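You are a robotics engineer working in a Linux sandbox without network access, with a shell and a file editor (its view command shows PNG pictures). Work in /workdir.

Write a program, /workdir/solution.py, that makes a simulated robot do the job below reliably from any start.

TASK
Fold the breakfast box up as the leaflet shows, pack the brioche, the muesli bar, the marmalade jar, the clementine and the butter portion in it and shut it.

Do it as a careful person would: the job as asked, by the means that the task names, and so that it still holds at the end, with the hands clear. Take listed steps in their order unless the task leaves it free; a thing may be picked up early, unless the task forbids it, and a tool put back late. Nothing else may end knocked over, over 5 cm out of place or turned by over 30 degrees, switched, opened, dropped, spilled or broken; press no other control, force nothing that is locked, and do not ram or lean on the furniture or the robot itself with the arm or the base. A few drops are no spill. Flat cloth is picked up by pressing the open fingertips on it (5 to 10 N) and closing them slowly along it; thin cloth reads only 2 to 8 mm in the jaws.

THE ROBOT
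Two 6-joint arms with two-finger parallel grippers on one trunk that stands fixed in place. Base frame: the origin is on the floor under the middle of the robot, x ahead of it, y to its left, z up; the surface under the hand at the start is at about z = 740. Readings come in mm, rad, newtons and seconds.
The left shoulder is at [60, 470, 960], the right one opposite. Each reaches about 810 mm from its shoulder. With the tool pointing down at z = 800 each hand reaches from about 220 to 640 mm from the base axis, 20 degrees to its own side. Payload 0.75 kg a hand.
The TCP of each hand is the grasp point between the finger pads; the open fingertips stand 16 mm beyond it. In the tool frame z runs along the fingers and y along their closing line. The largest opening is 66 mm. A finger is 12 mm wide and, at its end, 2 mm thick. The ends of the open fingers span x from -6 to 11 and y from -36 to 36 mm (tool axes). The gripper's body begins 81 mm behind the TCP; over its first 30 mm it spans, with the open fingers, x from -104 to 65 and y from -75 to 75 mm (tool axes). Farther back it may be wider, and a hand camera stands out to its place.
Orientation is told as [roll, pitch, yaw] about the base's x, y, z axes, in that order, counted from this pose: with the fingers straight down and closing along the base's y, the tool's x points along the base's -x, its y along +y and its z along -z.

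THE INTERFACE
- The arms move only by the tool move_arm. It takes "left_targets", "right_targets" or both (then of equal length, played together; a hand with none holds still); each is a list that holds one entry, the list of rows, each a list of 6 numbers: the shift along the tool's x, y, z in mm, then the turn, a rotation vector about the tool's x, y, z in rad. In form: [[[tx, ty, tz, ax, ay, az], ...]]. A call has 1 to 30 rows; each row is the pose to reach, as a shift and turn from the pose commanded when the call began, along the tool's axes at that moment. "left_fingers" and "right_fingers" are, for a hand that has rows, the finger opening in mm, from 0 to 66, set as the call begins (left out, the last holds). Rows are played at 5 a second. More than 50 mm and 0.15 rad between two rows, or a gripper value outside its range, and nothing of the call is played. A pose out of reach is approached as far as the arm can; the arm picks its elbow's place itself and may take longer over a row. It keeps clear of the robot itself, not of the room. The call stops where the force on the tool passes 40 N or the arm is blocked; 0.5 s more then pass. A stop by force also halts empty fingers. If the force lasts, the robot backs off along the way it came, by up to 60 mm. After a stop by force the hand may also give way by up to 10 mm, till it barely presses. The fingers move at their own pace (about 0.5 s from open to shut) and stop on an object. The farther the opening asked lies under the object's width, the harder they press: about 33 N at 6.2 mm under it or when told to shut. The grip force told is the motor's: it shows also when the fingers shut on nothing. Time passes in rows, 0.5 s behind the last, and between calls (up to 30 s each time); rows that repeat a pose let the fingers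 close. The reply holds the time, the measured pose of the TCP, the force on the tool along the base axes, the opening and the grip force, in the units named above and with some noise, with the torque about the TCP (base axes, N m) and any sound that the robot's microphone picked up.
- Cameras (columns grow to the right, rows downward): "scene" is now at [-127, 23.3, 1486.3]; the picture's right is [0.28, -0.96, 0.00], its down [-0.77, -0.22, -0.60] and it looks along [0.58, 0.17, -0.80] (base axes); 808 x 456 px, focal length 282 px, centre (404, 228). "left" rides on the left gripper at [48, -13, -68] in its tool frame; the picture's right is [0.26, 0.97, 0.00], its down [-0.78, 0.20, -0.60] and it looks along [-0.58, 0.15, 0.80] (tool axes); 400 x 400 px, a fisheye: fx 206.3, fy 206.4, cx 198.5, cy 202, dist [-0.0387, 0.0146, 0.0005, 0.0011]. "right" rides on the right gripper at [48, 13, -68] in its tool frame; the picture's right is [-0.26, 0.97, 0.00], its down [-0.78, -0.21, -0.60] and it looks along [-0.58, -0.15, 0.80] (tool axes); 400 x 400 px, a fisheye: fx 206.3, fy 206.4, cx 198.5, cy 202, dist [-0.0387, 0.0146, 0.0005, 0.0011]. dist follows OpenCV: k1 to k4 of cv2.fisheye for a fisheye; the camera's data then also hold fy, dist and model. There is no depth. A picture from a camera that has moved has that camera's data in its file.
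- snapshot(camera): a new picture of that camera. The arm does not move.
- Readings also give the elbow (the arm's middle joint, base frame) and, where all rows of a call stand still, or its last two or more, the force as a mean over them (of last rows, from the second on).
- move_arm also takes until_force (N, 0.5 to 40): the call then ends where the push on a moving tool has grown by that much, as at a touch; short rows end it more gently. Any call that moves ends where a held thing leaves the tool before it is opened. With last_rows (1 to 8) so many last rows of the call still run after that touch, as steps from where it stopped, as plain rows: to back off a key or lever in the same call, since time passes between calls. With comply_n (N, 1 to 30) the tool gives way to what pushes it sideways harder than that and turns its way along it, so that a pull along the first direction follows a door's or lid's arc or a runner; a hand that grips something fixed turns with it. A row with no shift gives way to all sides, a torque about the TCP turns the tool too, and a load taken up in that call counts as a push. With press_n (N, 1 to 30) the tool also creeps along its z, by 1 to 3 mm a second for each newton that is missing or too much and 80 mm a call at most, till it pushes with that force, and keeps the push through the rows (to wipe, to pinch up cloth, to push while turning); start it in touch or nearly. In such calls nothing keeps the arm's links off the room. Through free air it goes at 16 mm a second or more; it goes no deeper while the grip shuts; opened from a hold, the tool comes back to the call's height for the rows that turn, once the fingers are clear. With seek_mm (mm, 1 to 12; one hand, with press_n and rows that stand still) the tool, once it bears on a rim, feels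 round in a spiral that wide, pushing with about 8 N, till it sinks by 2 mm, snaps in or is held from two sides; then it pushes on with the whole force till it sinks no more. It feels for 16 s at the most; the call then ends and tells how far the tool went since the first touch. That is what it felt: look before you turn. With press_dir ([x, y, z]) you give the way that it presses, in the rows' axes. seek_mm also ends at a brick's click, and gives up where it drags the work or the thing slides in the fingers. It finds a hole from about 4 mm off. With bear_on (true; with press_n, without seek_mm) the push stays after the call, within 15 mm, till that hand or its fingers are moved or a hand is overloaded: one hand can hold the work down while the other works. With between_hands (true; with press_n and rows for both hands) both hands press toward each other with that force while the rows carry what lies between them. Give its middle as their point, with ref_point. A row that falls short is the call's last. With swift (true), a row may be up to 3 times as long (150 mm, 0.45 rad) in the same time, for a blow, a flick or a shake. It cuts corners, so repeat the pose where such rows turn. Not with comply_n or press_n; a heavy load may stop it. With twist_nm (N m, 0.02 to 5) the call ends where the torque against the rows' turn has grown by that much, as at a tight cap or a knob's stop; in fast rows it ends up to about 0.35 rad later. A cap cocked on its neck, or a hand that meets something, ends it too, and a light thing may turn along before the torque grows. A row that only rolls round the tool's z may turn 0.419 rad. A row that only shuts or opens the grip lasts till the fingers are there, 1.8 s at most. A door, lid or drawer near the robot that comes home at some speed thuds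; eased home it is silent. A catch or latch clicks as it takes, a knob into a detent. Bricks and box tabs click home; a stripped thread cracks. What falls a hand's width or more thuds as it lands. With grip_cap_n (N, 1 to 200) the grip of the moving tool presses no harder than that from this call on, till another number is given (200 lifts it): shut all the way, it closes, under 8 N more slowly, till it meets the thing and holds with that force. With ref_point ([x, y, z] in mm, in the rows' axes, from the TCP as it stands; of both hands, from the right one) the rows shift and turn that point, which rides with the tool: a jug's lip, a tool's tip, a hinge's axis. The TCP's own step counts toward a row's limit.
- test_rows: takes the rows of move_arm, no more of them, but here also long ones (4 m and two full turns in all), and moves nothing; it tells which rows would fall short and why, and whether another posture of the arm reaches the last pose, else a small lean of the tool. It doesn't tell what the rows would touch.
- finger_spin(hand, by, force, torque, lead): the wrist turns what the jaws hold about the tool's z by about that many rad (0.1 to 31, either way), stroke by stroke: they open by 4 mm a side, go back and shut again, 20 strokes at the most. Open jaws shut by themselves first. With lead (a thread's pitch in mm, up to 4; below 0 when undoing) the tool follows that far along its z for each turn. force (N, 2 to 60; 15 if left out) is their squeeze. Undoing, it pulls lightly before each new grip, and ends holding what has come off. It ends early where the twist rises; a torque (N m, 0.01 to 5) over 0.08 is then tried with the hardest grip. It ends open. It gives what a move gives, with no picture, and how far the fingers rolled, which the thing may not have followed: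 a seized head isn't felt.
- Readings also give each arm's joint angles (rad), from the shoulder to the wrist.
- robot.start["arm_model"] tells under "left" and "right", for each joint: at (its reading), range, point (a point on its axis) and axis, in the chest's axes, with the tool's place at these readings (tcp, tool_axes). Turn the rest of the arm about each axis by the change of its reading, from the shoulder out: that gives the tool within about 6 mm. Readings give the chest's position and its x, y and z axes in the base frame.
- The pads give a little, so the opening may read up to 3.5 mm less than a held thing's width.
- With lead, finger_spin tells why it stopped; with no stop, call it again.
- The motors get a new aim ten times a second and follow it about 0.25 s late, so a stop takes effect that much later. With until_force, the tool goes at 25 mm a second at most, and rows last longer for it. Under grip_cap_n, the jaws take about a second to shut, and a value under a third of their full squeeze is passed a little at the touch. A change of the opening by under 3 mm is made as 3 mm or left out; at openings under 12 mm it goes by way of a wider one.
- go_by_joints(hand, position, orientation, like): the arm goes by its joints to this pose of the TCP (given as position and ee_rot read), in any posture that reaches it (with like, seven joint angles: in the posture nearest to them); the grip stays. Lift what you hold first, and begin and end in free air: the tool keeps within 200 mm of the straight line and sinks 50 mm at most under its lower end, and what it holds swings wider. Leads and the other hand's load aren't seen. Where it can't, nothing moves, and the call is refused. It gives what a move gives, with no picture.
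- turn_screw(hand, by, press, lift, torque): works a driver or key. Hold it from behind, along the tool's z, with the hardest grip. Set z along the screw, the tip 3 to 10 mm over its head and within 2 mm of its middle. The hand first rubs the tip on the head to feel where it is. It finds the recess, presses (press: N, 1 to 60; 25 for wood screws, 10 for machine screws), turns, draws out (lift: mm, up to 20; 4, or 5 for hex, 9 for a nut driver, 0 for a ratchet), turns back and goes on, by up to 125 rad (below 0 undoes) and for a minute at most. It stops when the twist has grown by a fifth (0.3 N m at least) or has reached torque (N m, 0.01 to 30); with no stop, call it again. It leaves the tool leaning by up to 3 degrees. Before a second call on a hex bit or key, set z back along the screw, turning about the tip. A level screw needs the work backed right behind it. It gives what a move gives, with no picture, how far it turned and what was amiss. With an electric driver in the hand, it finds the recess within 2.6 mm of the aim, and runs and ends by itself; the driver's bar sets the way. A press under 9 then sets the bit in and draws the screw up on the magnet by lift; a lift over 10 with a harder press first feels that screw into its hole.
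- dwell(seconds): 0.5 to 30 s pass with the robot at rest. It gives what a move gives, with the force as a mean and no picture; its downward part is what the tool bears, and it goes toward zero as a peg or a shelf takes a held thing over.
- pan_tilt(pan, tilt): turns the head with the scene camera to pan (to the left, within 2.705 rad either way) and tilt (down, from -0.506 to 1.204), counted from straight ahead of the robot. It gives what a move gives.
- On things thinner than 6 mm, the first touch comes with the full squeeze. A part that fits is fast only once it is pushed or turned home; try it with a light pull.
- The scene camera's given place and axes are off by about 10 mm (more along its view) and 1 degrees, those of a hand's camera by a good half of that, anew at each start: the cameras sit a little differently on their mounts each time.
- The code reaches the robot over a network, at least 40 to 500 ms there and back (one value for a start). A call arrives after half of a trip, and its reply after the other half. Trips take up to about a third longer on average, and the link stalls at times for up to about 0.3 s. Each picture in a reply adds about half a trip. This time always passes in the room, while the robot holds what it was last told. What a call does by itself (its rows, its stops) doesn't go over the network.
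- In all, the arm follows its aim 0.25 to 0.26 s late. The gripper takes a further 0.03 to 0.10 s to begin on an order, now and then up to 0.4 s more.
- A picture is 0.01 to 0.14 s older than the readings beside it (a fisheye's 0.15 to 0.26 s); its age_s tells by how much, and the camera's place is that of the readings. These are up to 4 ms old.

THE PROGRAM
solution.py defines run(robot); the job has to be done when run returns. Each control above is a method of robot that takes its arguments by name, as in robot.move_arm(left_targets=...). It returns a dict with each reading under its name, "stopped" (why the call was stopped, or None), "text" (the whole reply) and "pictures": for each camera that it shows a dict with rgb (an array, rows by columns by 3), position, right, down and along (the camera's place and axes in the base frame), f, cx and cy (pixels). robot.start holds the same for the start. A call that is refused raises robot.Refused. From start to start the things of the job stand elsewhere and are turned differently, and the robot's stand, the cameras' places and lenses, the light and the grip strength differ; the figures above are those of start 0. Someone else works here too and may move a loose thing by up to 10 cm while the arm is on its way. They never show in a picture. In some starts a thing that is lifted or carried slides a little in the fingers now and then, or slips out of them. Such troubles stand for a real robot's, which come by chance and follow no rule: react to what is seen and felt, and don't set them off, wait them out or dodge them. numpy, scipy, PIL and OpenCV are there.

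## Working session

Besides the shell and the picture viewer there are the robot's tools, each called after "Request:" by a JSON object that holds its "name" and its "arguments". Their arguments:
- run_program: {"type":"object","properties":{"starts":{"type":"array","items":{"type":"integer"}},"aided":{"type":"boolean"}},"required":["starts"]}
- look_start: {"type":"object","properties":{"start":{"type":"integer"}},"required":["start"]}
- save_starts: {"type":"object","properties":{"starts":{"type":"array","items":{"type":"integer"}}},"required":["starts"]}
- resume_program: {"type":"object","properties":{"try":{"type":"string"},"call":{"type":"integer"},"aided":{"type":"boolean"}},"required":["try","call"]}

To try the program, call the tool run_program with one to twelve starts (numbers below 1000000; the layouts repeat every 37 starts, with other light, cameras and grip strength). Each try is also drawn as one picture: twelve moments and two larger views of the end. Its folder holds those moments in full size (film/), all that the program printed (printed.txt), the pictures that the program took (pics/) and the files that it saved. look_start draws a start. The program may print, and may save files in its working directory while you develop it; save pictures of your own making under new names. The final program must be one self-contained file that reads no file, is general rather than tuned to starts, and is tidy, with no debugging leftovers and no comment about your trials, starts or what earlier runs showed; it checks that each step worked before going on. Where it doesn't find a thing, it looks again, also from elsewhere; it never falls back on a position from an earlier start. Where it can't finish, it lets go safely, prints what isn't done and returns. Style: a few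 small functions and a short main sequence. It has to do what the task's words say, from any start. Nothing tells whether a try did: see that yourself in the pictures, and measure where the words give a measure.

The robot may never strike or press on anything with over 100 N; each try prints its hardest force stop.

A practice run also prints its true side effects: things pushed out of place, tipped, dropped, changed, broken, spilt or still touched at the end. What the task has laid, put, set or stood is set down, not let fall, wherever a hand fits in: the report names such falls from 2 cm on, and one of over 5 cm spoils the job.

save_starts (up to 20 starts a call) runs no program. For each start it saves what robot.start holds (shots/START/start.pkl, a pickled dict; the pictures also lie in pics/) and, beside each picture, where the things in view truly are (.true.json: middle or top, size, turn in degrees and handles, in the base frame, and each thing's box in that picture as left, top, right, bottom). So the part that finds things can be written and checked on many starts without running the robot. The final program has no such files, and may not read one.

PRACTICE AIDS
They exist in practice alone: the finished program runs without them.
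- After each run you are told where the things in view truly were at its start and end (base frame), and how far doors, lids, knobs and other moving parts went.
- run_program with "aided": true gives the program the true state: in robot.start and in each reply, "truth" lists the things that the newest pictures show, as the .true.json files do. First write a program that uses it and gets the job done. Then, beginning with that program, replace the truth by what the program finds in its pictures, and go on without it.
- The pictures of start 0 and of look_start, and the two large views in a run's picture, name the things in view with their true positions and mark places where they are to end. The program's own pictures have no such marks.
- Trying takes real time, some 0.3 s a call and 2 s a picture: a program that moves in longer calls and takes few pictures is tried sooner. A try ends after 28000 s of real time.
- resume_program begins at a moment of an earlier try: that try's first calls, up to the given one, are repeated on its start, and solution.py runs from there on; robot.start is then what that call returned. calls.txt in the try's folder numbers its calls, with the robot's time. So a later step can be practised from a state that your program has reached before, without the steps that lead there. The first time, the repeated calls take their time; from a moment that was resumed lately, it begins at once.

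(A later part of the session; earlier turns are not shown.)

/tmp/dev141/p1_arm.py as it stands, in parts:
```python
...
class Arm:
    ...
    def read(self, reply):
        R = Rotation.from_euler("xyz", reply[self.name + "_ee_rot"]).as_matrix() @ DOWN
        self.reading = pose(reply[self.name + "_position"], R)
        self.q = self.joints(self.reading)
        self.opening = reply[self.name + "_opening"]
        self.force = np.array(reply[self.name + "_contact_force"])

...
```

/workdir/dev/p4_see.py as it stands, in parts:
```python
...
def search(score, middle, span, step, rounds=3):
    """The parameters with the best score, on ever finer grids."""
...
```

```bash
cd /workdir; grep -H " grip hand\|^grip hand" runs/12*/log.txt | head -2 | cut -c1-300; python - <<'E'
import glob,re,collections
R=collections.defaultdict(list)
for f in sorted(glob.glob('/workdir/runs/1[12]*/log.txt')):
    name=None; L=open(f).read().split('\n')
    for i,l in enumerate(L):
        m=re.search(r'food \d+ (\w+) H',l)
        if m: name=m[1]
        if 'grip hand' in l: R[name].append((f.split('/')[3],l))
print({k:len(v) for k,v in R.items()})
for r,l in R['butt'][-14:]: print(r,l[:150])
E
```

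```text
runs/122_start37/log.txt:grip hand[ 0. -0. -9.] box[-141.  207.   17.] yaw-65 tilt0 g3.8 e[-1  1 -3] F[ 2 -1  2] o53 box[353, -138, 741] -31 t0 
runs/122_start37/log.txt:grip hand[-0. -1. -6.] box[-80. 271.   9.] yaw-45 tilt0 g3.7 e[-2  1 -3] F[-1  1  1] o33 box[353, -138, 741] -31 t0 
{'brio': 103, 'butt': 86, 'marm': 95, 'mues': 104, 'clem': 86}
127_start58 grip hand[-53.  13.   4.] box[ 46. 267.   8.] yaw-22 tilt0 g18.9 e[ 1 -2  6] F[ 2 -1  1] o0 box[440, -166, 741] 6 t0 flap=78 
127_start58 grip hand[-5.  0. -3.] box[ 52. 266.   8.] yaw-23 tilt0 g3.9 e[3 1 0] F[-2 -4  4] o43 box[440, -166, 741] 6 t0 
127_start59 grip hand[ 0. -0. -2.] box[-197.  206.    8.] yaw-37 tilt0 g2.5 e[ 2 -2 -4] F[-2 -5  2] o45 box[419, -181, 741] 0 t0 
127_start60 grip hand[-4.  1. -4.] box[-111.  375.    8.] yaw-72 tilt0 g4.7 e[ 0  0 -1] F[0 0 2] o42 box[360, -133, 741] 0 t0 
127_start60 grip hand[-3.  1. -7.] box[-60. 189.   8.] yaw61 tilt0 g4.2 e[ 0 -2 -5] F[-3 -8  3] o42 box[360, -133, 741] 0 t0 
127_start64 grip hand[-4. -0. -4.] box[ 54. 308.   8.] yaw46 tilt0 g3.7 e[ 2  2 -2] F[0 0 2] o30 box[437, -161, 741] 6 t0 flap=79 
127_start64 grip hand[-1. -0. -6.] box[-111.  238.    8.] yaw83 tilt0 g2.6 e[ 1 -2 -4] F[ 4 11  6] o42 box[437, -161, 741] 6 t0 
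127_start83 grip hand[ 1. -0. -5.] box[ 34. 457.   8.] yaw-37 tilt0 g3.4 e[-1  1 -3] F[-1  2  2] o31 box[378, -341, 742] 0 t0 
127_start83 grip hand[ 0. -0. -5.] box[177. 391.   8.] yaw-0 tilt0 g4.3 e[ 0 -1 -3] F[ 3 -1  3] o31 box[364, -140, 741] 0 t0 
127_start83 grip hand[ -5.   1. -10.] box[-81. 193.   8.] yaw-59 tilt0 g3.6 e[-1 -3 -8] F[-2 -4  1] o42 box[364, -140, 741] 0 t0 
127_start84 grip hand[ 4. -1. -6.] box[-96. 285.   8.] yaw-9 tilt0 g3.7 e[-3  3 -3] F[0 2 1] o31 box[264, -195, 741] -15 t0 
127_start86 grip hand[ 2.  1. -5.] box[ 38. 425.   8.] yaw15 tilt0 g4.0 e[ 0  1 -3] F[-4  1  3] o30 box[389, -159, 741] -2 t0 
127_start86 grip hand[ 7. -3. -7.] box[-93. 214.   8.] yaw89 tilt0 g2.6 e[ 2  0 -4] F[-1 -2  2] o43 box[389, -159, 741] -2 t0 
127_start89 grip hand[12.  0. -7.] box[-107.  350.    9.] yaw60 tilt3 g2.8 e[5 2 0] F[1 4 2] o32 box[393, -160, 741] 1 t0 
```

```bash
cd /workdir; ls; ls dev | head -200; cat final; cat mk; wc -l dev/p*.py
```

```text
__pycache__
brief
dev
final
last
mk
pics
res
runs
sec
shots
solution.py
start0
view
aid.py
all.pkl
an10.py
an9.py
armdata.pkl
armfit.py
armfit2.py
callof.py
dbg.py
e1.py
e10.py
e11.py
e12.py
e13.py
e14.py
e15.py
e16.py
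e17.py
e18.py
e19.py
e2.py
e20.py
e21.py
e22.py
e23.py
e24.py
e25.py
e26.py
e27.py
e28.py
e29.py
e3.py
e30.py
e31.py
e32.py
e33.py
e34.py
e35.py
e36.py
e37.py
e38.py
e39.py
e4.py
e40.py
e41.py
e42.py
e43.py
e44.py
e45.py
e46.py
e47.py
e48.py
e49.py
e5.py
e50.py
e51.py
e52.py
e53.py
e54.py
e55.py
e56.py
e57.py
e58.py
e59.py
e6.py
e7.py
e70.py
e71.py
e72.py
e73.py
e74.py
e8.py
e9.py
e_cal.py
f1.py
fingfit.py
fitshape.py
flatfit.py
kin.py
lay.py
lib0.py
mont.py
off.py
p0_head.py
p1_arm.py
p2_box.py
p2b_food.py
p3_room.py
p4_see.py
p5_fold.py
p6_front.py
p7_lid.py
p7b_pack.py
p8_job.py
p9_run.py
plan0.py
rep.py
rooms.pkl
st71.py
st74.py
sub.py
t1.py
t_cal.py
t_cal2.py
t_clear.py
t_food.py
t_food2.py
t_in.py
t_lay.py
t_pack.py
t_track.py
t_wing.py
t_zone.py
top.py
v.py
vis0.py
vs.py
vv.py
#!/usr/bin/env python
import re
parts = 'p1_arm p2_box p2b_food p3_room p4_see p5_fold p6_front p7_lid p7b_pack p8_job p9_run'.split()
s = ''.join(open(f'/workdir/dev/{p}.py').read() for p in parts); out = []
D = r'(rp|st|fp|mark|dbg_food|keep)\('
for line in s.split('\n'):
    if re.match(r'\s*' + D, line): continue
    out.append(re.sub(r'; (%s|print\().*$' % D, '', line))
open('/workdir/solution.py', 'w').write(open('/workdir/dev/p0_head.py').read() + '\n'.join(out))
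#!/bin/sh
cd /workdir; cat dev/p1_arm.py dev/p2_box.py dev/p2b_food.py dev/p3_room.py dev/p4_see.py dev/p5_fold.py dev/p6_front.py dev/p7_lid.py dev/p7b_pack.py dev/p8_job.py dev/p9_run.py dev/dbg.py dev/aid.py "$@" > solution.py
    6 dev/p0_head.py
  312 dev/p1_arm.py
   82 dev/p2_box.py
   45 dev/p2b_food.py
   78 dev/p3_room.py
  386 dev/p4_see.py
  295 dev/p5_fold.py
  140 dev/p6_front.py
  113 dev/p7_lid.py
  271 dev/p7b_pack.py
  101 dev/p8_job.py
   37 dev/p9_run.py
   20 dev/plan0.py
 1886 total
```

```bash
cd /workdir; cat dev/p7b_pack.py
```

```text
# ---------------------------------------------------------------- packing

FINGER = ((0, 2, -6, 6), (-12, 7, -10, 8), (-24, 12, -15, 10), (-39, 19, -21, 12), (-55, 24, -26, 14))   # z, thickness, x from, to


def grasps(food, skew=False):
    """Hands that grip a food, in its frame, the widths that they grip and how awkward they are."""
    yaws = range(0, 180, 15) if food.round else (0, 90) if food.slab[0] < 50 else (0,)
    ways = grid(yaws, range(-48, 49, 6), [0] if food.round else (-14, -7, 0, 7, 14), [0], [0])
    if food.tipped:
        ways = grid((0, 90), range(-45, 46, 15), [0], [0], [0])
    elif skew and food.round:
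        ways = grid(range(0, 180, 5), range(-54, 55, 9), [0], [0], [0])
    elif skew:
        ways = grid(yaws, range(-48, 49, 12), (-14, 0, 14), (-17, 0, 17), np.array([-0.3, 0, 0.3]) * (food.slab[0] - 30))
    yaw, pitch, roll, askew, shift = ways.T
    widths = np.where(yaw == 90, *food.slab[:2])
    heights = np.maximum(food.grip_height, 3 + (widths / 2 + 6) * np.abs(roll) * DEG)
    turns = Rotation.from_euler("ZYX", np.c_[yaw + askew, pitch, roll] * DEG).as_matrix()
    hands = np.array([pose((x, 0, z + 8), R @ DOWN) for x, z, R in zip(shift, heights, turns)])
    return backed(hands, -8), widths, np.abs(ways[:, 1:]) @ (1 / 150, 1 / 50, 1 / 150, 1 / 250)


def tray_gap(box, points):
    """How far points lie outside the space between the walls, with the back wall still leaning out."""
    return slab_gap(apply(inv(box.frame), points) + (0, 12, 0), 200, 200, np.inf, 2)


def handling(job, arm, food, frames, hands, widths, awkwardness):
    """How well an arm can hold a food at each of these frames, for each way round of the hand and each grasp."""
    poses, others = frames[:, None] @ hands, [other for other in job.room.food if other is not food]
    fingers = np.array([[(x, s * (width / 2 + 4 + y), z, 1) for z, thickness, *xs in FINGER for x in xs
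                         for y in (0, thickness) for s in (-1, 1)] + list(HAND.T) for width in widths])
    scores = []
    for flip, ease in zip(FLIPS, job.room.eases(arm, np.stack([raised(poses, 40), poses], -3), False)):
        points = fingers @ np.swapaxes((poses @ flip)[..., :3, :], -1, -2)
        gap = tray_gap(job.box, points)
        gap = np.maximum(np.where(tray_gap(job.box, poses[..., None, :3, 3]) < 0, -gap, gap - 10), points[..., 2] - TABLE - 62)
        gap = np.minimum(gap, nearest(others, points)).min(-1)
        ease = np.minimum(ease, platform_gap(points).min(-1) / 15)
        scores.append(np.minimum(np.minimum(ease * 1.5, 1 - awkwardness), 0.6 + 0.4 * np.tanh(gap / 8) - awkwardness / 2))
    return np.array(scores)


def best_transfer(job, food, arms, targets, skew=False):
    """The best way to take a food to one of these frames: score, arm, grasp, width and frame."""
    hands, widths, _ = ways = grasps(food, skew)
    scores = np.array([handling(job, arm, food, np.array([food.frame, *targets]), *ways) for arm in arms])
    scores = np.minimum(scores[:, :, :1], scores[:, :, 1:]) + 0.1 * (scores[:, :, :1] + scores[:, :, 1:])
    arm, flip, target, grasp = best = np.unravel_index(scores.argmax(), scores.shape)
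    return scores[best], arms[arm], hands[grasp] @ FLIPS[flip], widths[grasp], targets[target]


def slots(job, food):
    x, y, angle = food.slot
    return [job.box.frame @ pose((x, y, CARD), rz((angle + a) * DEG)) for a in range(0, 360, 30 if food.round else 180)]


def over_food(job, food, places):
    """Tells for each of these places whether the way of a food there leads over another one on the table."""
    return nearest([other for other in job.room.loose if other is not food], np.linspace(food.frame[:3, 3], places, 16)).min(0) < 22


def plan_righting(job, food, arms):
    """Like best_transfer: stands a tipped jar up where it lies."""
    return best_transfer(job, food, arms, [food.frame @ pose(R=rz(a * DEG)) @ inv(ON_SIDE) for a in range(0, 360, 15)])


def plan_stopover(job, food, arms, taken, onward):
    """Like best_transfer: to a place on the table, clear of these points, where the onward arm can take it again.
    A tipped jar is stood up instead, or laid where it can be."""
    if food.tipped and (righting := plan_righting(job, food, arms))[0] > 0.3:
        return righting
    places = grid(range(280, 541, 20), range(-120, 341, 20), range(0, 360, 30))
    outline = spread(places, grid(*(np.linspace(-side / 2, side / 2, 4) for side in food.slab[:2]), [5]))
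    x, y, _ = np.moveaxis(apply(inv(job.room.table), outline), -1, 0)
    clear = KDTree(taken[:, :2]).query(outline[..., :2], distance_upper_bound=150)[0].clip(0, 150)
    others = nearest([other for other in job.room.food if other is not food], outline)
    gap = np.min([clear - 10, others, x - 10, TABLE_SIZE[1] - 15 - y, job.room.gap(outline)], (0, 2))
    if gap.max() < 2:
        return (0,) + (None,) * 4
    frames, clear, gap = (values[gap >= 2] for values in (lying(places), clear.min(1), gap))
    next_grasp = np.array([pose(UP * food.grip_height, ry(45 * DEG * food.tipped) @ DOWN)]), [food.slab[1]], 0
    reach = {arm: handling(job, arm, food, frames, *next_grasp).max((0, 2)) for arm in {*arms, onward}}
    plans, openness = [], (gap + clear) / 1500 - 0.1 * over_food(job, food, frames[:, :3, 3])
    for arm in arms:
        worth = np.min([reach[arm] + 0.3, reach[onward], gap / 15], 0) + openness
        targets = list(frames[np.argsort(worth)[-150 if food.tipped else -24:]])
        plain = best_transfer(job, food, [arm], targets)
        plans.append(plain if plain[0] > 0.3 else best_transfer(job, food, [arm], targets[::2], True))
    return max(plans, key=lambda plan: plan[0])


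def plan_packing(job, food, arms):
    """Like best_transfer: to the box if that can be done, which adds 2 to the score, else to a stopover."""
    direct = best_transfer(job, food, arms, slots(job, food))
    if direct[0] > (0.1 if food.fetched and not food.packed else 0.55) and not food.tipped:
        return direct[0] + 2, *direct[1:]
    return plan_stopover(job, food, arms, job.box.points(), job.body.right)


def drag_out(job, food, arm):
    """Presses lightly on a food that lies too near the platform to be gripped, and draws it out into the open."""
    def over(x, z):
        return pose((max(x, food.frame[0, 3]), food.frame[1, 3], TABLE + food.slab[2] + z), ry(44 * DEG) @ DOWN) @ FLIPS[1]
    body = job.body
    body.travel(arm, over(245, 58), 10)
    job.seek(food, job.view(arm), [], food.frame[:2, 3], 120)
    body.move(arm, [over(194, 18), over(189, 9)], 4)
    unloaded = arm.force[2]
    for z in range(8, -9, -1):
        body.move(arm, [over(187, z)]); rp(body, z, arm)
        if arm.force[2] > unloaded + 3:
            break
    body.withdraw(arm, [over(300, z), over(300, 60)], 8); fp(job, 'dragged', arm, food)


def swivel(job, food, arm):
    """Pushes one end of a food that no hand can grip, so that it comes to point at the arm's shoulder."""
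    body, (length, width, *_) = job.body, food.slab
    x, y, _ = np.sign(apply(inv(food.frame), arm.shoulder))
    pushes = [np.array([reaching(arm, apply(food.frame, (end * x * length * 0.3, -end * y * (width / 2 + d), 9)), tilt) @ flip
                        for d in (28, -20)]) for end in (1, -1) for tilt in (20, 35, 48) for flip in FLIPS]
    eases = np.minimum(job.room.eases(arm, np.array(pushes), False)[0], 0.6)
    if eases.max() < 0:
        return
    start, end = pushes[eases.argmax()]
    body.travel(arm, raised(start, 60), 0)
    body.move(arm, [start, end, blend(end, start, 0.2), raised(blend(end, start, 0.2), 70)], 8)


def nudge_leaflet(job):
    """Slides the leaflet's end back by 4 cm, if that is within reach."""
    body, arm, room = job.body, job.body.right, job.room
    start, end = (reaching(arm, apply(room.leaflet, (x, 170, 70)), 35) for x in (15, 91))
    room.nudged = True
    if np.all(arm.joints_for(end) < Q_HIGH):
        body.travel(arm, raised(start, 40), 0)
        body.withdraw(arm, [start, end, start], 8)
        body.retire(arm)
        room.leaflet = find_leaflet(job.view())


def free_up(job, food):
    """Makes room to grip a food that no hand can take as it lies."""
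    arm = min(job.body.arms, key=lambda arm: np.linalg.norm(food.frame[:3, 3] - arm.shoulder))
    if food.frame[0, 3] < 275:
        drag_out(job, food, arm)
    elif job.room.gap(food.frame[:3, 3]) < 90 and food.misses and not job.room.nudged:
        nudge_leaflet(job)
    else:
        swivel(job, food, arm)
    job.body.retire(arm)


def carry(job, arm, food, start, end):
    """Carries a gripped food, high enough even if it slides to the fingertips. Tells whether it is still held."""
    line, others = np.linspace(start[:3, 3], end[:3, 3], 16), [other for other in job.room.food if other is not food]
    reach = food.slab[0] / 2 + 30
    obstacle = 68 if tray_gap(job.box, line).min() < reach else 42 if nearest(others, line).min() < reach else 0
    height = max(15, obstacle + food.slab[2] - food.grip_height)
    turns = [arm.tip_at(q)[:3, :3] for q in np.linspace(*(arm.joints_for(raised(T, height)) for T in (start, end)), 16)]
    way = [pose(p + UP * height, R) for p, R in zip(line, turns)]
    held, before = arm.opening - 12, job.box.frame
    if not job.body.move(arm, way, 12, free=True, holding=True):
        return False
    if tray_gap(job.box, line[-1]) < 0:
        job.look(arm)
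        end = job.box.frame @ inv(before) @ end
    return job.body.move(arm, [raised(end, height), raised(end, 6), end], 6, holding=True) and arm.opening > held


def close_in(job, food, arm, planner):
    """Brings a hand over a food till its camera sees it there. Tells whether it does."""
    height, others = 80, [other for other in job.room.food if other is not food]
    for _ in range(4):
        expected, (score, _, hand, *_) = food.frame[:3, 3], planner(job, food, [arm])
        if score < 0.05:
            break
        job.body.travel(arm, raised(food.frame @ hand, height), 66)
        if not job.seek(food, job.view(arm), others, expected[:2], 120):
            height += 35
        elif np.linalg.norm(food.frame[:3, 3] - expected) < 25:
            return True
    return False


def transfer(job, food, arm, planner):
    """Takes a food to where the planner wants it. Gives the plan's score, or 0 if the food didn't get there."""
    body = job.body
    if not close_in(job, food, arm, planner):
        return 0
    score, _, hand, width, target = planner(job, food, [arm])
    if score < 0.05:
        return 0
    start, end = food.frame @ hand, target @ hand; print(food.name, arm.name, '%.2f' % score, place_of(food.frame).round(), place_of(target).round(), 'tilt %.0f' % (np.arccos(-hand[2, 2]) / DEG))
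    body.swing(arm, [arm.joints_for(raised(start, 70))], min(66, width + 18))
    body.move(arm, [raised(start, 12), start], 6)
    body.move(arm, [raised(start, np.clip(start[2, 3] - 3 - arm.tip[2, 3], -6, 0))], 3)
    body.grip(arm, 0, food.squeeze, 10); fp(job, 'grip', arm, food)
    gripped = arm.opening > width - 18
    arrived = gripped and carry(job, arm, food, start, raised(end @ inv(start) @ arm.tip, 1.5))
    if arrived:
        food.frame = target
    if gripped:
        food.packed = food.left_inside = tray_gap(job.box, arm.tip[:3, 3]) < 15
        food.dropped = food.packed and not arrived
    fp(job, 'set', arm, food)
    body.withdraw(arm, [arm.aim] * 3 + [raised(arm.aim, 80)], 8, min(66, arm.opening + 10))
    return score * arrived


def clear_way(job, taken):
    """Sets aside the food that lies where the box or the hands are about to go, at these points."""
    body, planner = job.body, partial(plan_stopover, taken=taken, onward=job.body.left)
    for _ in range(8):
        foods = [food for food in job.room.loose if nearest([food], taken).min() < 8]
        plans = {food: planner(job, food, body.arms) for food in foods}
        food = max(plans, key=lambda food: plans[food][0], default=None)
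        if food is None or plans[food][0] < 0.1:
            return
        arm = plans[food][1]
        body.retire(body.left if arm is body.right else body.right)
        transfer(job, food, arm, planner)
        body.retire(arm)
        job.locate_food([job.view()])


def plan_corners(box):
    return np.array([box.frame @ pose((x, y, 10), rz(45 * DEG) @ DOWN) for x, y in ((60, -50), (60, 50), (-40, 50), (-60, 190))])


def food_astray(job):
    """The food that is seen outside the tray or where it fell. Once all has been set down, each is looked for again."""
    def astray(foods):
        return [food for food in foods if food.dropped or not food.packed]
    view, due = job.view(), astray(job.room.food)
    job.box = track(job.box, [view], {})
    return astray(job.locate_food(job.overviews(), due) if due else job.locate_food([view], job.room.food))


def precedence(job, food, plan):
    """Food that fell into the tray goes first, then what is easy to take and needn't be carried over other food."""
    score, *_, target = plan
    if score > 0.55 and over_food(job, food, target[:3, 3]):
        score = 0.55
    return food.packed, score - food.misses - tray_gap(job.box, food.frame[:3, 3]) / 1000


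def pack(job):
    body = job.body
    place_box(job, [(body.right, plan_corners)], FRONT_HANDLES)
    body.retire(body.right)
    for _ in range(24):
        plans = {food: plan_packing(job, food, body.arms) for food in food_astray(job)}
        due = [food for food in plans if not food.packed or plans[food][0] > 2 and food.misses < 5]
        if not due:
            break
        food = max(due, key=lambda food: precedence(job, food, plans[food]))
        score, arm, *_ = plans[food]
        if score < 0.1:
            free_up(job, food)
        else:
            upright, score = not food.tipped, transfer(job, food, arm, plan_packing)
            food.fetched = upright and (food.fetched or score > 0)
            body.retire(arm)
        food.misses += score < 0.1
    if job.room.loose:
        raise Trouble("not packed: " + ", ".join(food.name for food in job.room.loose))
```

```bash
cd /workdir; cat dev/p1_arm.py dev/p2b_food.py dev/p3_room.py
```

```text
import re
from contextlib import suppress
from functools import lru_cache, partial

import cv2
import numpy as np
from scipy.optimize import least_squares
from scipy.spatial import ConvexHull, KDTree
from scipy.spatial.transform import Rotation

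# ---------------------------------------------------------------- geometry (mm, rad)

UP = np.array([0.0, 0.0, 1.0])
DEG = np.pi / 180


class Trouble(Exception):
    """A step that cannot be completed."""


def unit(v):
    v = np.asarray(v, float)
    return v / (np.linalg.norm(v, axis=-1, keepdims=True) + 1e-12)


def rx(a):
    c, s = np.cos(a), np.sin(a)
    return np.array([[1, 0, 0], [0, c, -s], [0, s, c]])


def ry(a):
    c, s = np.cos(a), np.sin(a)
    return np.array([[c, 0, s], [0, 1, 0], [-s, 0, c]])


def rz(a):
    c, s = np.cos(a), np.sin(a)
    return np.array([[c, -s, 0], [s, c, 0], [0, 0, 1]])


def pose(p=(0, 0, 0), R=np.eye(3)):
    T = np.eye(4)
    T[:3, :3], T[:3, 3] = R, p
    return T


def inv(T):
    return pose(-T[:3, :3].T @ T[:3, 3], T[:3, :3].T)


def apply(T, points):
    return np.asarray(points, float) @ T[:3, :3].T + T[:3, 3]


def turn(point, axis, angle):
    """The rigid motion that turns about a line."""
    R = cv2.Rodrigues(unit(axis) * angle)[0]
    return pose(point - R @ point, R)


def nudge(d):
    """A small rigid motion: a shift, and a turn given as mm at 200 mm."""
    return pose(d[:3], cv2.Rodrigues(np.asarray(d[3:6], float) / 200)[0])


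def rotvec(R):
    return Rotation.from_matrix(R).as_rotvec()


def blend(A, B, t):
    R = A[:3, :3] @ cv2.Rodrigues(rotvec(A[:3, :3].T @ B[:3, :3]) * t)[0]
    return pose(A[:3, 3] + (B[:3, 3] - A[:3, 3]) * t, R)


def separation(A, B):
    """The distance and the angle between two poses."""
    return np.linalg.norm([B[:3, 3] - A[:3, 3], rotvec(A[:3, :3].T @ B[:3, :3])], axis=1)


def raised(T, dz):
    return pose((0, 0, dz)) @ T


# ---------------------------------------------------------------- arms

DOWN = np.diag([-1.0, 1.0, -1.0])
TIP = pose((4, 0, 16))                  # all hand poses are of the point between the fingertips
FLIPS = np.eye(4), np.diag([-1.0, -1.0, 1.0, 1.0])      # a hand works the same either way round
UPPER_ARM, FOREARM, WRIST, CRANK = 305.9, 300.0, 199.8, 0.196
Q_LOW = np.array([-3.05, -1.81, 0.30, -3.05, 0.12, -3.05])
Q_HIGH = np.array([3.05, 1.2217, 3.10, 3.05, 2.199, 3.05])
STIFFNESS = np.array([64.0, 265.0, 227.0, 70.0, 30.0, 10.0])     # of the joints, N m/rad


def drawn_up(q):
    """The posture near these joint angles with the hand high over the table and clear of the wall."""
    return np.array([max(q[0], -0.3), 0.04, 1.44, 0.0, 1.66, q[5]])


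def backed(T, distance):
    return T @ pose((0, 0, -distance))


class Arm:
    """One arm: its kinematics, its calibration and what it was last told."""

    def __init__(self, name, start):
        self.name, self.side = name, 1 if name == "right" else -1
        self.shoulder = np.array([60.0, -470.0 * self.side, 960.0])
        self.offsets, self.mount = np.zeros(6), MOUNTS[name]
        self.read(start)
        self.resync()

    def read(self, reply):
        R = Rotation.from_euler("xyz", reply[self.name + "_ee_rot"]).as_matrix() @ DOWN
        self.reading = pose(reply[self.name + "_position"], R)
        self.q = self.joints(self.reading)
        self.opening = reply[self.name + "_opening"]
        self.force = np.array(reply[self.name + "_contact_force"])

    def resync(self):
        """Takes the measured pose as the commanded one, as the robot does after a stop."""
        self.told, self.goal, self.checks = self.reading, self.q, 0
        self.heading, self.strain = np.zeros(6), np.zeros(6)

    def observe(self):
        """Corrects the record of the commanded pose by where the arm came to rest in free air."""
        likely = self.forward(self.q + self.lead(self.goal))
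        self.checks = 1 + self.checks * (separation(self.told, likely)[0] < 12)
        self.told = blend(self.told, likely, max(0.15, 1 / (self.checks + 0.1)))

    def elbow(self, q):
        return self.shoulder + (rz(self.side * q[0]) @ ry(q[1] + CRANK))[:, 2] * UPPER_ARM

    def forward(self, q):
        fore = rz(self.side * q[0]) @ ry(q[1] + q[2])
        R = fore @ rz(self.side * q[3]) @ ry(q[4]) @ rz(self.side * q[5])
        return pose(self.elbow(q) + fore[:, 2] * FOREARM + R[:, 2] * WRIST, R)

    def reachable(self, q):
        """The pose at these joint angles, leant about the fingertips where the shoulder's range ends."""
        T, elbow = self.forward(q), self.elbow(np.minimum(q, Q_HIGH - 0.005))
        for _ in range(4):
            forearm = apply(T, (0, 0, -WRIST)) - elbow
            T = turn((T @ TIP)[:3, 3], np.cross(T[:3, 2], forearm), (np.linalg.norm(forearm) - FOREARM) / WRIST) @ T
        return T

    def joints(self, T):
        """The joint angles for a pose of the TCP, or for a stack of poses."""
        w = T[..., :3, 3] - T[..., :3, 2] * WRIST - self.shoulder
        waist = np.arctan2(w[..., 1], w[..., 0])
        bend = np.arccos(np.clip(((w * w).sum(-1) - UPPER_ARM ** 2 - FOREARM ** 2) / (2 * UPPER_ARM * FOREARM), -1, 1))
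        lift = np.arctan2(np.hypot(w[..., 0], w[..., 1]), w[..., 2])
        lift -= np.arctan2(FOREARM * np.sin(bend), UPPER_ARM + FOREARM * np.cos(bend))
        level = (T[..., 0, :3] + 1j * T[..., 1, :3]) * np.exp(-1j * waist)[..., None]
        steep = (T[..., 2, :3] + 1j * level.real) * np.exp(-1j * (lift + bend))[..., None]
        return np.stack([self.side * waist, lift - CRANK, bend + CRANK,
                         self.side * np.arctan2(level.imag[..., 2], steep.imag[..., 2]),
                         np.arccos(np.clip(steep.real[..., 2], -1, 1)),
                         self.side * np.arctan2(steep.real[..., 1], -steep.real[..., 0])], -1)

    def tip_at(self, q):
        return self.forward(q + self.offsets) @ TIP

    def joints_for(self, tip):
        return self.joints(tip @ inv(TIP)) - self.offsets

    @property
    def tip(self):
        return self.tip_at(self.q)

    @property
    def aim(self):
        return self.tip_at(self.goal)

    def lead(self, q):
        """How far the joints trail their aim through friction and weight, on their present heading."""
        elbow = UPPER_ARM * np.sin(q[1] + CRANK)
        hand = np.linalg.norm((apply(self.forward(q), (0, 0, -WRIST / 2)) - self.shoulder)[:2])
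        load = (elbow + hand) / 1000 - 0.7
        friction = np.array([1.8, 14 + 14.4 * load, 6.6, 3.4, 3.2, 3.0])
        sag = np.array([0, -7.2 - 21.8 * load, 9.5 - 0.047 * (hand - elbow), 0, 0, 0])
        return (friction * self.heading + sag) / 1000

    def strain_for(self, q, force):
        """How far the soft joints must be aimed beyond q for the fingertips to exert this force."""
        here = self.tip_at(q)[:3, 3]
        return np.array([(self.tip_at(q + d)[:3, 3] - here) @ force for d in np.eye(6) / 1000]) / STIFFNESS

    def legs(self, path, step):
        """For each leg of a path of poses or (pose, force) pairs: the rows that it needs, its poses, its strains."""
        last, strain = self.aim, self.strain
        for point in path:
            T, force = point if isinstance(point, tuple) else (point, np.zeros(3))
            more = self.strain_for(self.joints_for(T), force) - strain
            span = max(*separation(last, T) / (step, min(0.1, step / 80)), np.abs(more).max() / 0.04)
            yield max(1, int(np.ceil(span))), last, T, strain, more
            last, strain = T, strain + more

    def leg_steps(self, n, start, end, strain, more):
        return [(self.joints_for(blend(start, end, t)), strain + more * t) for t in np.arange(1, n + 1) / n]

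    def steps(self, path, step):
        return [s for leg in self.legs(path, step) for s in self.leg_steps(*leg)]

    def swing(self, postures):
        """Steps that turn all joints evenly from the present aim through these joint angles."""
        out = []
        for start, end in zip([self.goal, *postures], postures):
            poses = [self.forward(q) for q in np.linspace(start, end, 21)]
            pace = np.max([separation(A, B) / (34, 0.115) for A, B in zip(poses, poses[1:])])
            out += [(q, np.zeros(6)) for q in np.linspace(start, end, 2 + int(20 * pace))[1:]]
        return out

    def rejoining(self, steps):
        """These steps, after a stop has put the arm off them."""
        return [tuple(s) for s in np.linspace((self.goal, self.strain), steps[0], 4)[1:-1]] + steps

    def rows(self, steps):
        """Rows of move_arm for these steps, each leading by the joints' friction."""
        base, rows = inv(self.told), []
        for q, strain in steps:
            self.heading = np.clip(self.heading + 500 * (q + strain - self.goal - self.strain), -1, 1)
            self.goal, self.strain, wanted = q, strain, self.reachable(q + strain + self.lead(q))
            self.told = blend(self.told, wanted, 1 / max(1, *separation(self.told, wanted) / (48, 0.144)))
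            D = base @ self.told
            rows.append([float(x) for x in (*D[:3, 3], *rotvec(D[:3, :3]))])
        return rows


class Body:
    """The robot: both arms and the cameras."""

    def __init__(self, robot):
        self.robot, self.reply, self.clicked = robot, robot.start, False
        self.arms = self.left, self.right = Arm("left", robot.start), Arm("right", robot.start)

    def take(self, reply):
        self.reply, self.clicked = reply, self.clicked or "click" in reply["text"]
        self.left.read(reply)
        self.right.read(reply)

    def play(self, steps, fingers={}, free=False, holding=False, **options):
        """Plays lists of steps, one for each moving arm. Tells whether they ran to their end."""
        count = max(len(s) for s in steps.values())
        steps = {arm: s + s[-1:] * (count - len(s)) for arm, s in steps.items()}
        while any(steps.values()):
            call = dict(options)
            for arm in steps:
                call[arm.name + "_targets"] = [arm.rows(steps[arm][:30])]
                if fingers.get(arm) is not None:
                    call[arm.name + "_fingers"] = float(fingers[arm])
            self.take(self.robot.move_arm(**call))
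            if not self.reply["stopped"] and "out of reach" not in self.reply["text"]:
                steps = {arm: s[30:] for arm, s in steps.items()}
                continue
            for arm in steps:
                arm.resync()
            slip = re.search(r"row (\d+).*left the tool", self.reply["text"])
            if holding or not slip:
                return False
            steps = {arm: arm.rejoining(s[int(slip[1]) - 1:]) for arm, s in steps.items()}
        if free:
            for arm in steps:
                arm.observe()
        return True

    def move(self, arm, path, step=30, fingers=None, **options):
        return self.play({arm: arm.steps(path, step)}, {arm: fingers}, **options)

    def together(self, paths, step=30, fingers={}, **options):
        """Moves both arms in step through paths of equal length."""
        steps = {arm: [] for arm in paths}
        for legs in zip(*(arm.legs(path, step) for arm, path in paths.items())):
            for arm, leg in zip(paths, legs):
                steps[arm] += arm.leg_steps(max(other[0] for other in legs), *leg[1:])
        return self.play(steps, fingers, **options)

    def swing(self, arm, postures, fingers=None):
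        """Takes an arm through these joint angles in free air."""
        done = self.play({arm: arm.swing(postures)}, {arm: fingers}, True, grip_cap_n=200)
        if not done and separation(arm.tip, arm.tip_at(postures[-1]))[0] > 40:
            raise Trouble(f"the {arm.name} arm is held up")

    def travel(self, arm, T, fingers):
        """Takes a hand to a pose by way of a drawn-up posture that clears everything on the table."""
        q = arm.joints_for(T)
        self.swing(arm, [drawn_up(arm.goal), drawn_up(q), q], fingers)

    def retire(self, arm):
        """Draws an arm up and turns it out of the way."""
        self.swing(arm, [drawn_up(arm.goal), drawn_up(np.r_[0.15, arm.goal[1:]])])

    def withdraw(self, arm, path, step=15, fingers=None):
        """Takes a hand away from its work, going on after a stop."""
        if not any(self.move(arm, way, step, fingers, grip_cap_n=200) for way in (path, path[-1:])):
            raise Trouble(f"the {arm.name} hand doesn't get clear")

    def grip(self, arm, opening, force=200, rows=3):
        return self.play({arm: [(arm.goal, arm.strain)] * rows}, {arm: opening}, grip_cap_n=force)

    def wait(self, seconds):
        self.take(self.robot.dwell(seconds=seconds))

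    def picture(self, camera):
        return self.robot.snapshot(camera=camera)["pictures"][camera]


def reaching(arm, p, tilt):
    """A hand at p that points away from its shoulder by this many degrees and closes level."""
    d = np.asarray(p) - arm.shoulder
    return pose(p, rz(np.arctan2(d[1], d[0])) @ ry(-tilt * DEG) @ DOWN)


# ---------------------------------------------------------------- the food
# A colour is log(red / green) + i log(green / blue), with the table taken as grey.

CRUST, GREEN, GOLD, YELLOW, BLUE = 0.28 + 0.33j, -0.4 + 0.28j, 0.15 + 0.52j, 0.08 + 0.38j, -0.17 - 0.15j
PEEL, JAM = [0.55 + 0.85j, 0.45 + 0.88j], [0.42 + 0.24j, 0.36 + 0.3j]
ON_SIDE = pose(20 * UP, ry(90 * DEG)) @ pose(-20 * UP)          # a jar that has tipped over, its lid toward x
# Rings round the jar: radius, height, which way they face (-1 down, 0 out, 1 up), and their weights for jam and gold.
JAR_RINGS = np.array([(7, 0, -1, 1, -0.5), (14, 0, -1, 2, -1), (19, 3, 0, 1, -0.5), (19, 11, 0, -1.5, -0.5), (19, 17, 0, -1.5, -0.5),
                      (19, 27, 0, 2, 0), (20, 36, 0, -1, 2), (15, 40, 1, -1, 2), (7, 40, 1, -0.5, 1)])


def slab_gap(points, length, width, height, corner):
    """How far points lie outside a slab with round corners; negative inside it."""
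    q = np.abs(points[..., :2]) - (length / 2 - corner, width / 2 - corner)
    return np.maximum(np.linalg.norm(np.maximum(q, 0), axis=-1) + np.minimum(q.max(-1), 0) - corner, points[..., 2] - height)


class Food:
    """A thing to pack: its slab, its place in the box, how it is gripped, how clearly it has to show from afar,
    and its coloured patches (slab, colours)."""

    def __init__(self, name, slab, slot, grip_height, squeeze, clearness, *patches):
        self.name, self.slab, self.slot, self.clearness, self.patches = name, slab, slot, clearness, patches
        self.grip_height, self.squeeze, self.round = grip_height, squeeze, slab[0] == slab[1]
        self.frame, self.misses = None, 0
        self.fetched = self.packed = self.left_inside = self.dropped = self.tipped = False

    def gap(self, points):
        return slab_gap(apply(inv(self.frame), points), *self.slab)


def nearest(foods, points):
    """How far points lie from the nearest of these foods that has been seen."""
    return np.min([np.full(points.shape[:-1], 500)] + [food.gap(points) for food in foods if food.frame is not None], 0)


def breakfast():
    return [Food("muesli bar", (115, 33, 18, 2), (-10, 1, 0), 6, 4, 0.28, ((115, 35, 9, 2), [GREEN])),
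            Food("butter portion", (44, 32, 16, 2), (64, -40, 90), 6, 3, 0.28, ((46, 36, 9, 2), [YELLOW, BLUE]),
                 ((44, 15, 15, 2), [BLUE])),
            Food("clementine", (52, 52, 38, 26), (-43, 50, 0), 11, 4, 0.38, ((52, 52, 19, 26), PEEL)),
            Food("marmalade jar", (40, 40, 40, 20), (42, 48, 0), 14, 9, 0.5, ((39, 39, 38, 19), [GOLD])),
            Food("brioche", (115, 52, 34, 10), (-18, -59, 0), 11, 3, 0.42, ((84, 46, 16, 19), [CRUST]))]


# ---------------------------------------------------------------- room to work in

HAND = np.array([(x, y, z, 1) for xs, w, zs in (((-32, 24), 75, (-86, -112)), ((-108,), 22, (-101, -151)),
                                                ((61,), 28, (-72, -110)), ((-45, 45), 45, (-260,)))
                 for x in xs for y in (-w, w) for z in zs], float).T
LEAFLET_WIDTH, LEAFLET_HEIGHT, LEAFLET_SLOPE = 420.0, 270.0, 0.45


def platform_gap(points):
    """How far points lie from the robot's own platform, which overhangs the table."""
    return np.maximum(points[..., 0] - 190, np.abs(points[..., 2] - 805) - 45)


class Room:
    """What stands round the box: the leaflet, the table with the wall on its right, and the food."""

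    def __init__(self, leaflet, table):
        self.leaflet, self.table, self.food, self.nudged = leaflet, table, breakfast(), False

    @property
    def loose(self):
        return [food for food in self.food if not food.packed]

    def gap(self, points):
        x, y, z = np.moveaxis(apply(inv(self.leaflet), points), -1, 0)
        leaflet = np.maximum(np.maximum(LEAFLET_SLOPE * z - x, np.abs(y) - LEAFLET_WIDTH / 2), z - LEAFLET_HEIGHT)
        return np.minimum(leaflet, apply(inv(self.table), points)[..., 1])

    def eases(self, arm, path, on_card=True):
        """For each way round of the hand: 1 or more if the path is comfortable, under 0 if it can't be done."""
        out, path = [], np.concatenate([backed(path[..., :1, :, :], 60), path], -3)
        inset, _, height = np.moveaxis(apply(inv(self.table), path[..., :3, 3]), -1, 0)
        backing = np.minimum(np.where(height < 4, inset / 15 - 1.3, np.inf), (path[..., 0, 3] - 250) / 25) + 3 * (not on_card)
        for flip in FLIPS:
            points = np.swapaxes((path @ flip)[..., :3, :] @ HAND, -1, -2)
            gap = np.minimum(np.minimum(self.gap(points) - 5, platform_gap(points)), 20 * (points[..., 2] - TABLE - CARD))
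            q = arm.joints_for(path @ flip)
            slack, jump = np.minimum(q - Q_LOW, Q_HIGH - q).min(-1), np.abs(np.diff(q, axis=-2)).max((-1, -2)) > 4
            out.append(np.min([slack / 0.16, gap.min(-1) / 15, backing], (0, -1)) - 3 * jump)
        return np.array(out)

    def ease(self, arm, path):
        return self.eases(arm, path).max(0)

    def easiest(self, box, arm, *plans):
        return max(plans, key=lambda plan: min(self.ease(arm, plan(box)), 1))

    def footing(self, box, frames):
        """Like ease, for the box lying at each of these frames."""
        points = Box(np.eye(4), box.angles).points(3) @ np.swapaxes(frames[:, :3, :3], 1, 2) + frames[:, None, :3, 3]
        gap = np.minimum(self.gap(points) - 8, np.where(points[..., 2] > TABLE + 8, platform_gap(points), np.inf))
        score = np.minimum(gap.min(1) / 15, apply(inv(self.table), points[:, :12])[..., 0].min(1) / 30)
        return np.minimum(score, np.maximum(0.7 + nearest(self.loose, points).min(1) / 100, 0.6))

    def best_frame(self, box, tasks, turns, later):
        """Where the box should lie for these tasks: each is an arm and the plans that it can choose from."""
        frames = np.array([box.frame] + [pose((x, y, TABLE), rz(a * DEG)) for x in range(320, 521, 15)
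                                         for y in range(-340, 61, 20) for a in turns])
        score = np.minimum(self.footing(box, frames), self.footing(box.folded(later), frames)).clip(None, 1)
        for arm, *plans in tasks:
            alive = score > min(score.max() - 1, -0.7)
            frames = frames[alive]
            eases = [self.ease(arm, frames[:, None] @ plan(Box(np.eye(4), box.angles))) for plan in plans]
            score = np.minimum(score[alive], np.max(eases, 0))
        way = np.linalg.norm((frames - box.frame)[:, :2] * (200, 0, 0, 1), axis=(1, 2))
        return frames[np.argmax(score - way / 1500 - 0.2 * (way > 0))]

    def swept(self, box, goal, tasks):
        """The points, low over the table, that the box passes on its way to a goal and the hands in their tasks there."""
        points, there = [Box(blend(box.frame, goal, t), box.angles).points() for t in np.linspace(0, 1, 8)], Box(goal, box.angles)
        hand = np.concatenate([HAND[:3].T * (1, y, 1) * size for y, size in grid(np.linspace(-1, 1, 7), (0.4, 0.7, 1))])
        for arm, *plans in tasks:
            path = self.easiest(there, arm, *plans)(there)
            points += [apply(T @ FLIPS[np.argmax(self.eases(arm, path))], hand) - 10 * UP for T in path]
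        points = np.concatenate(points)
        return points[points[:, 2] < TABLE + 65]
```

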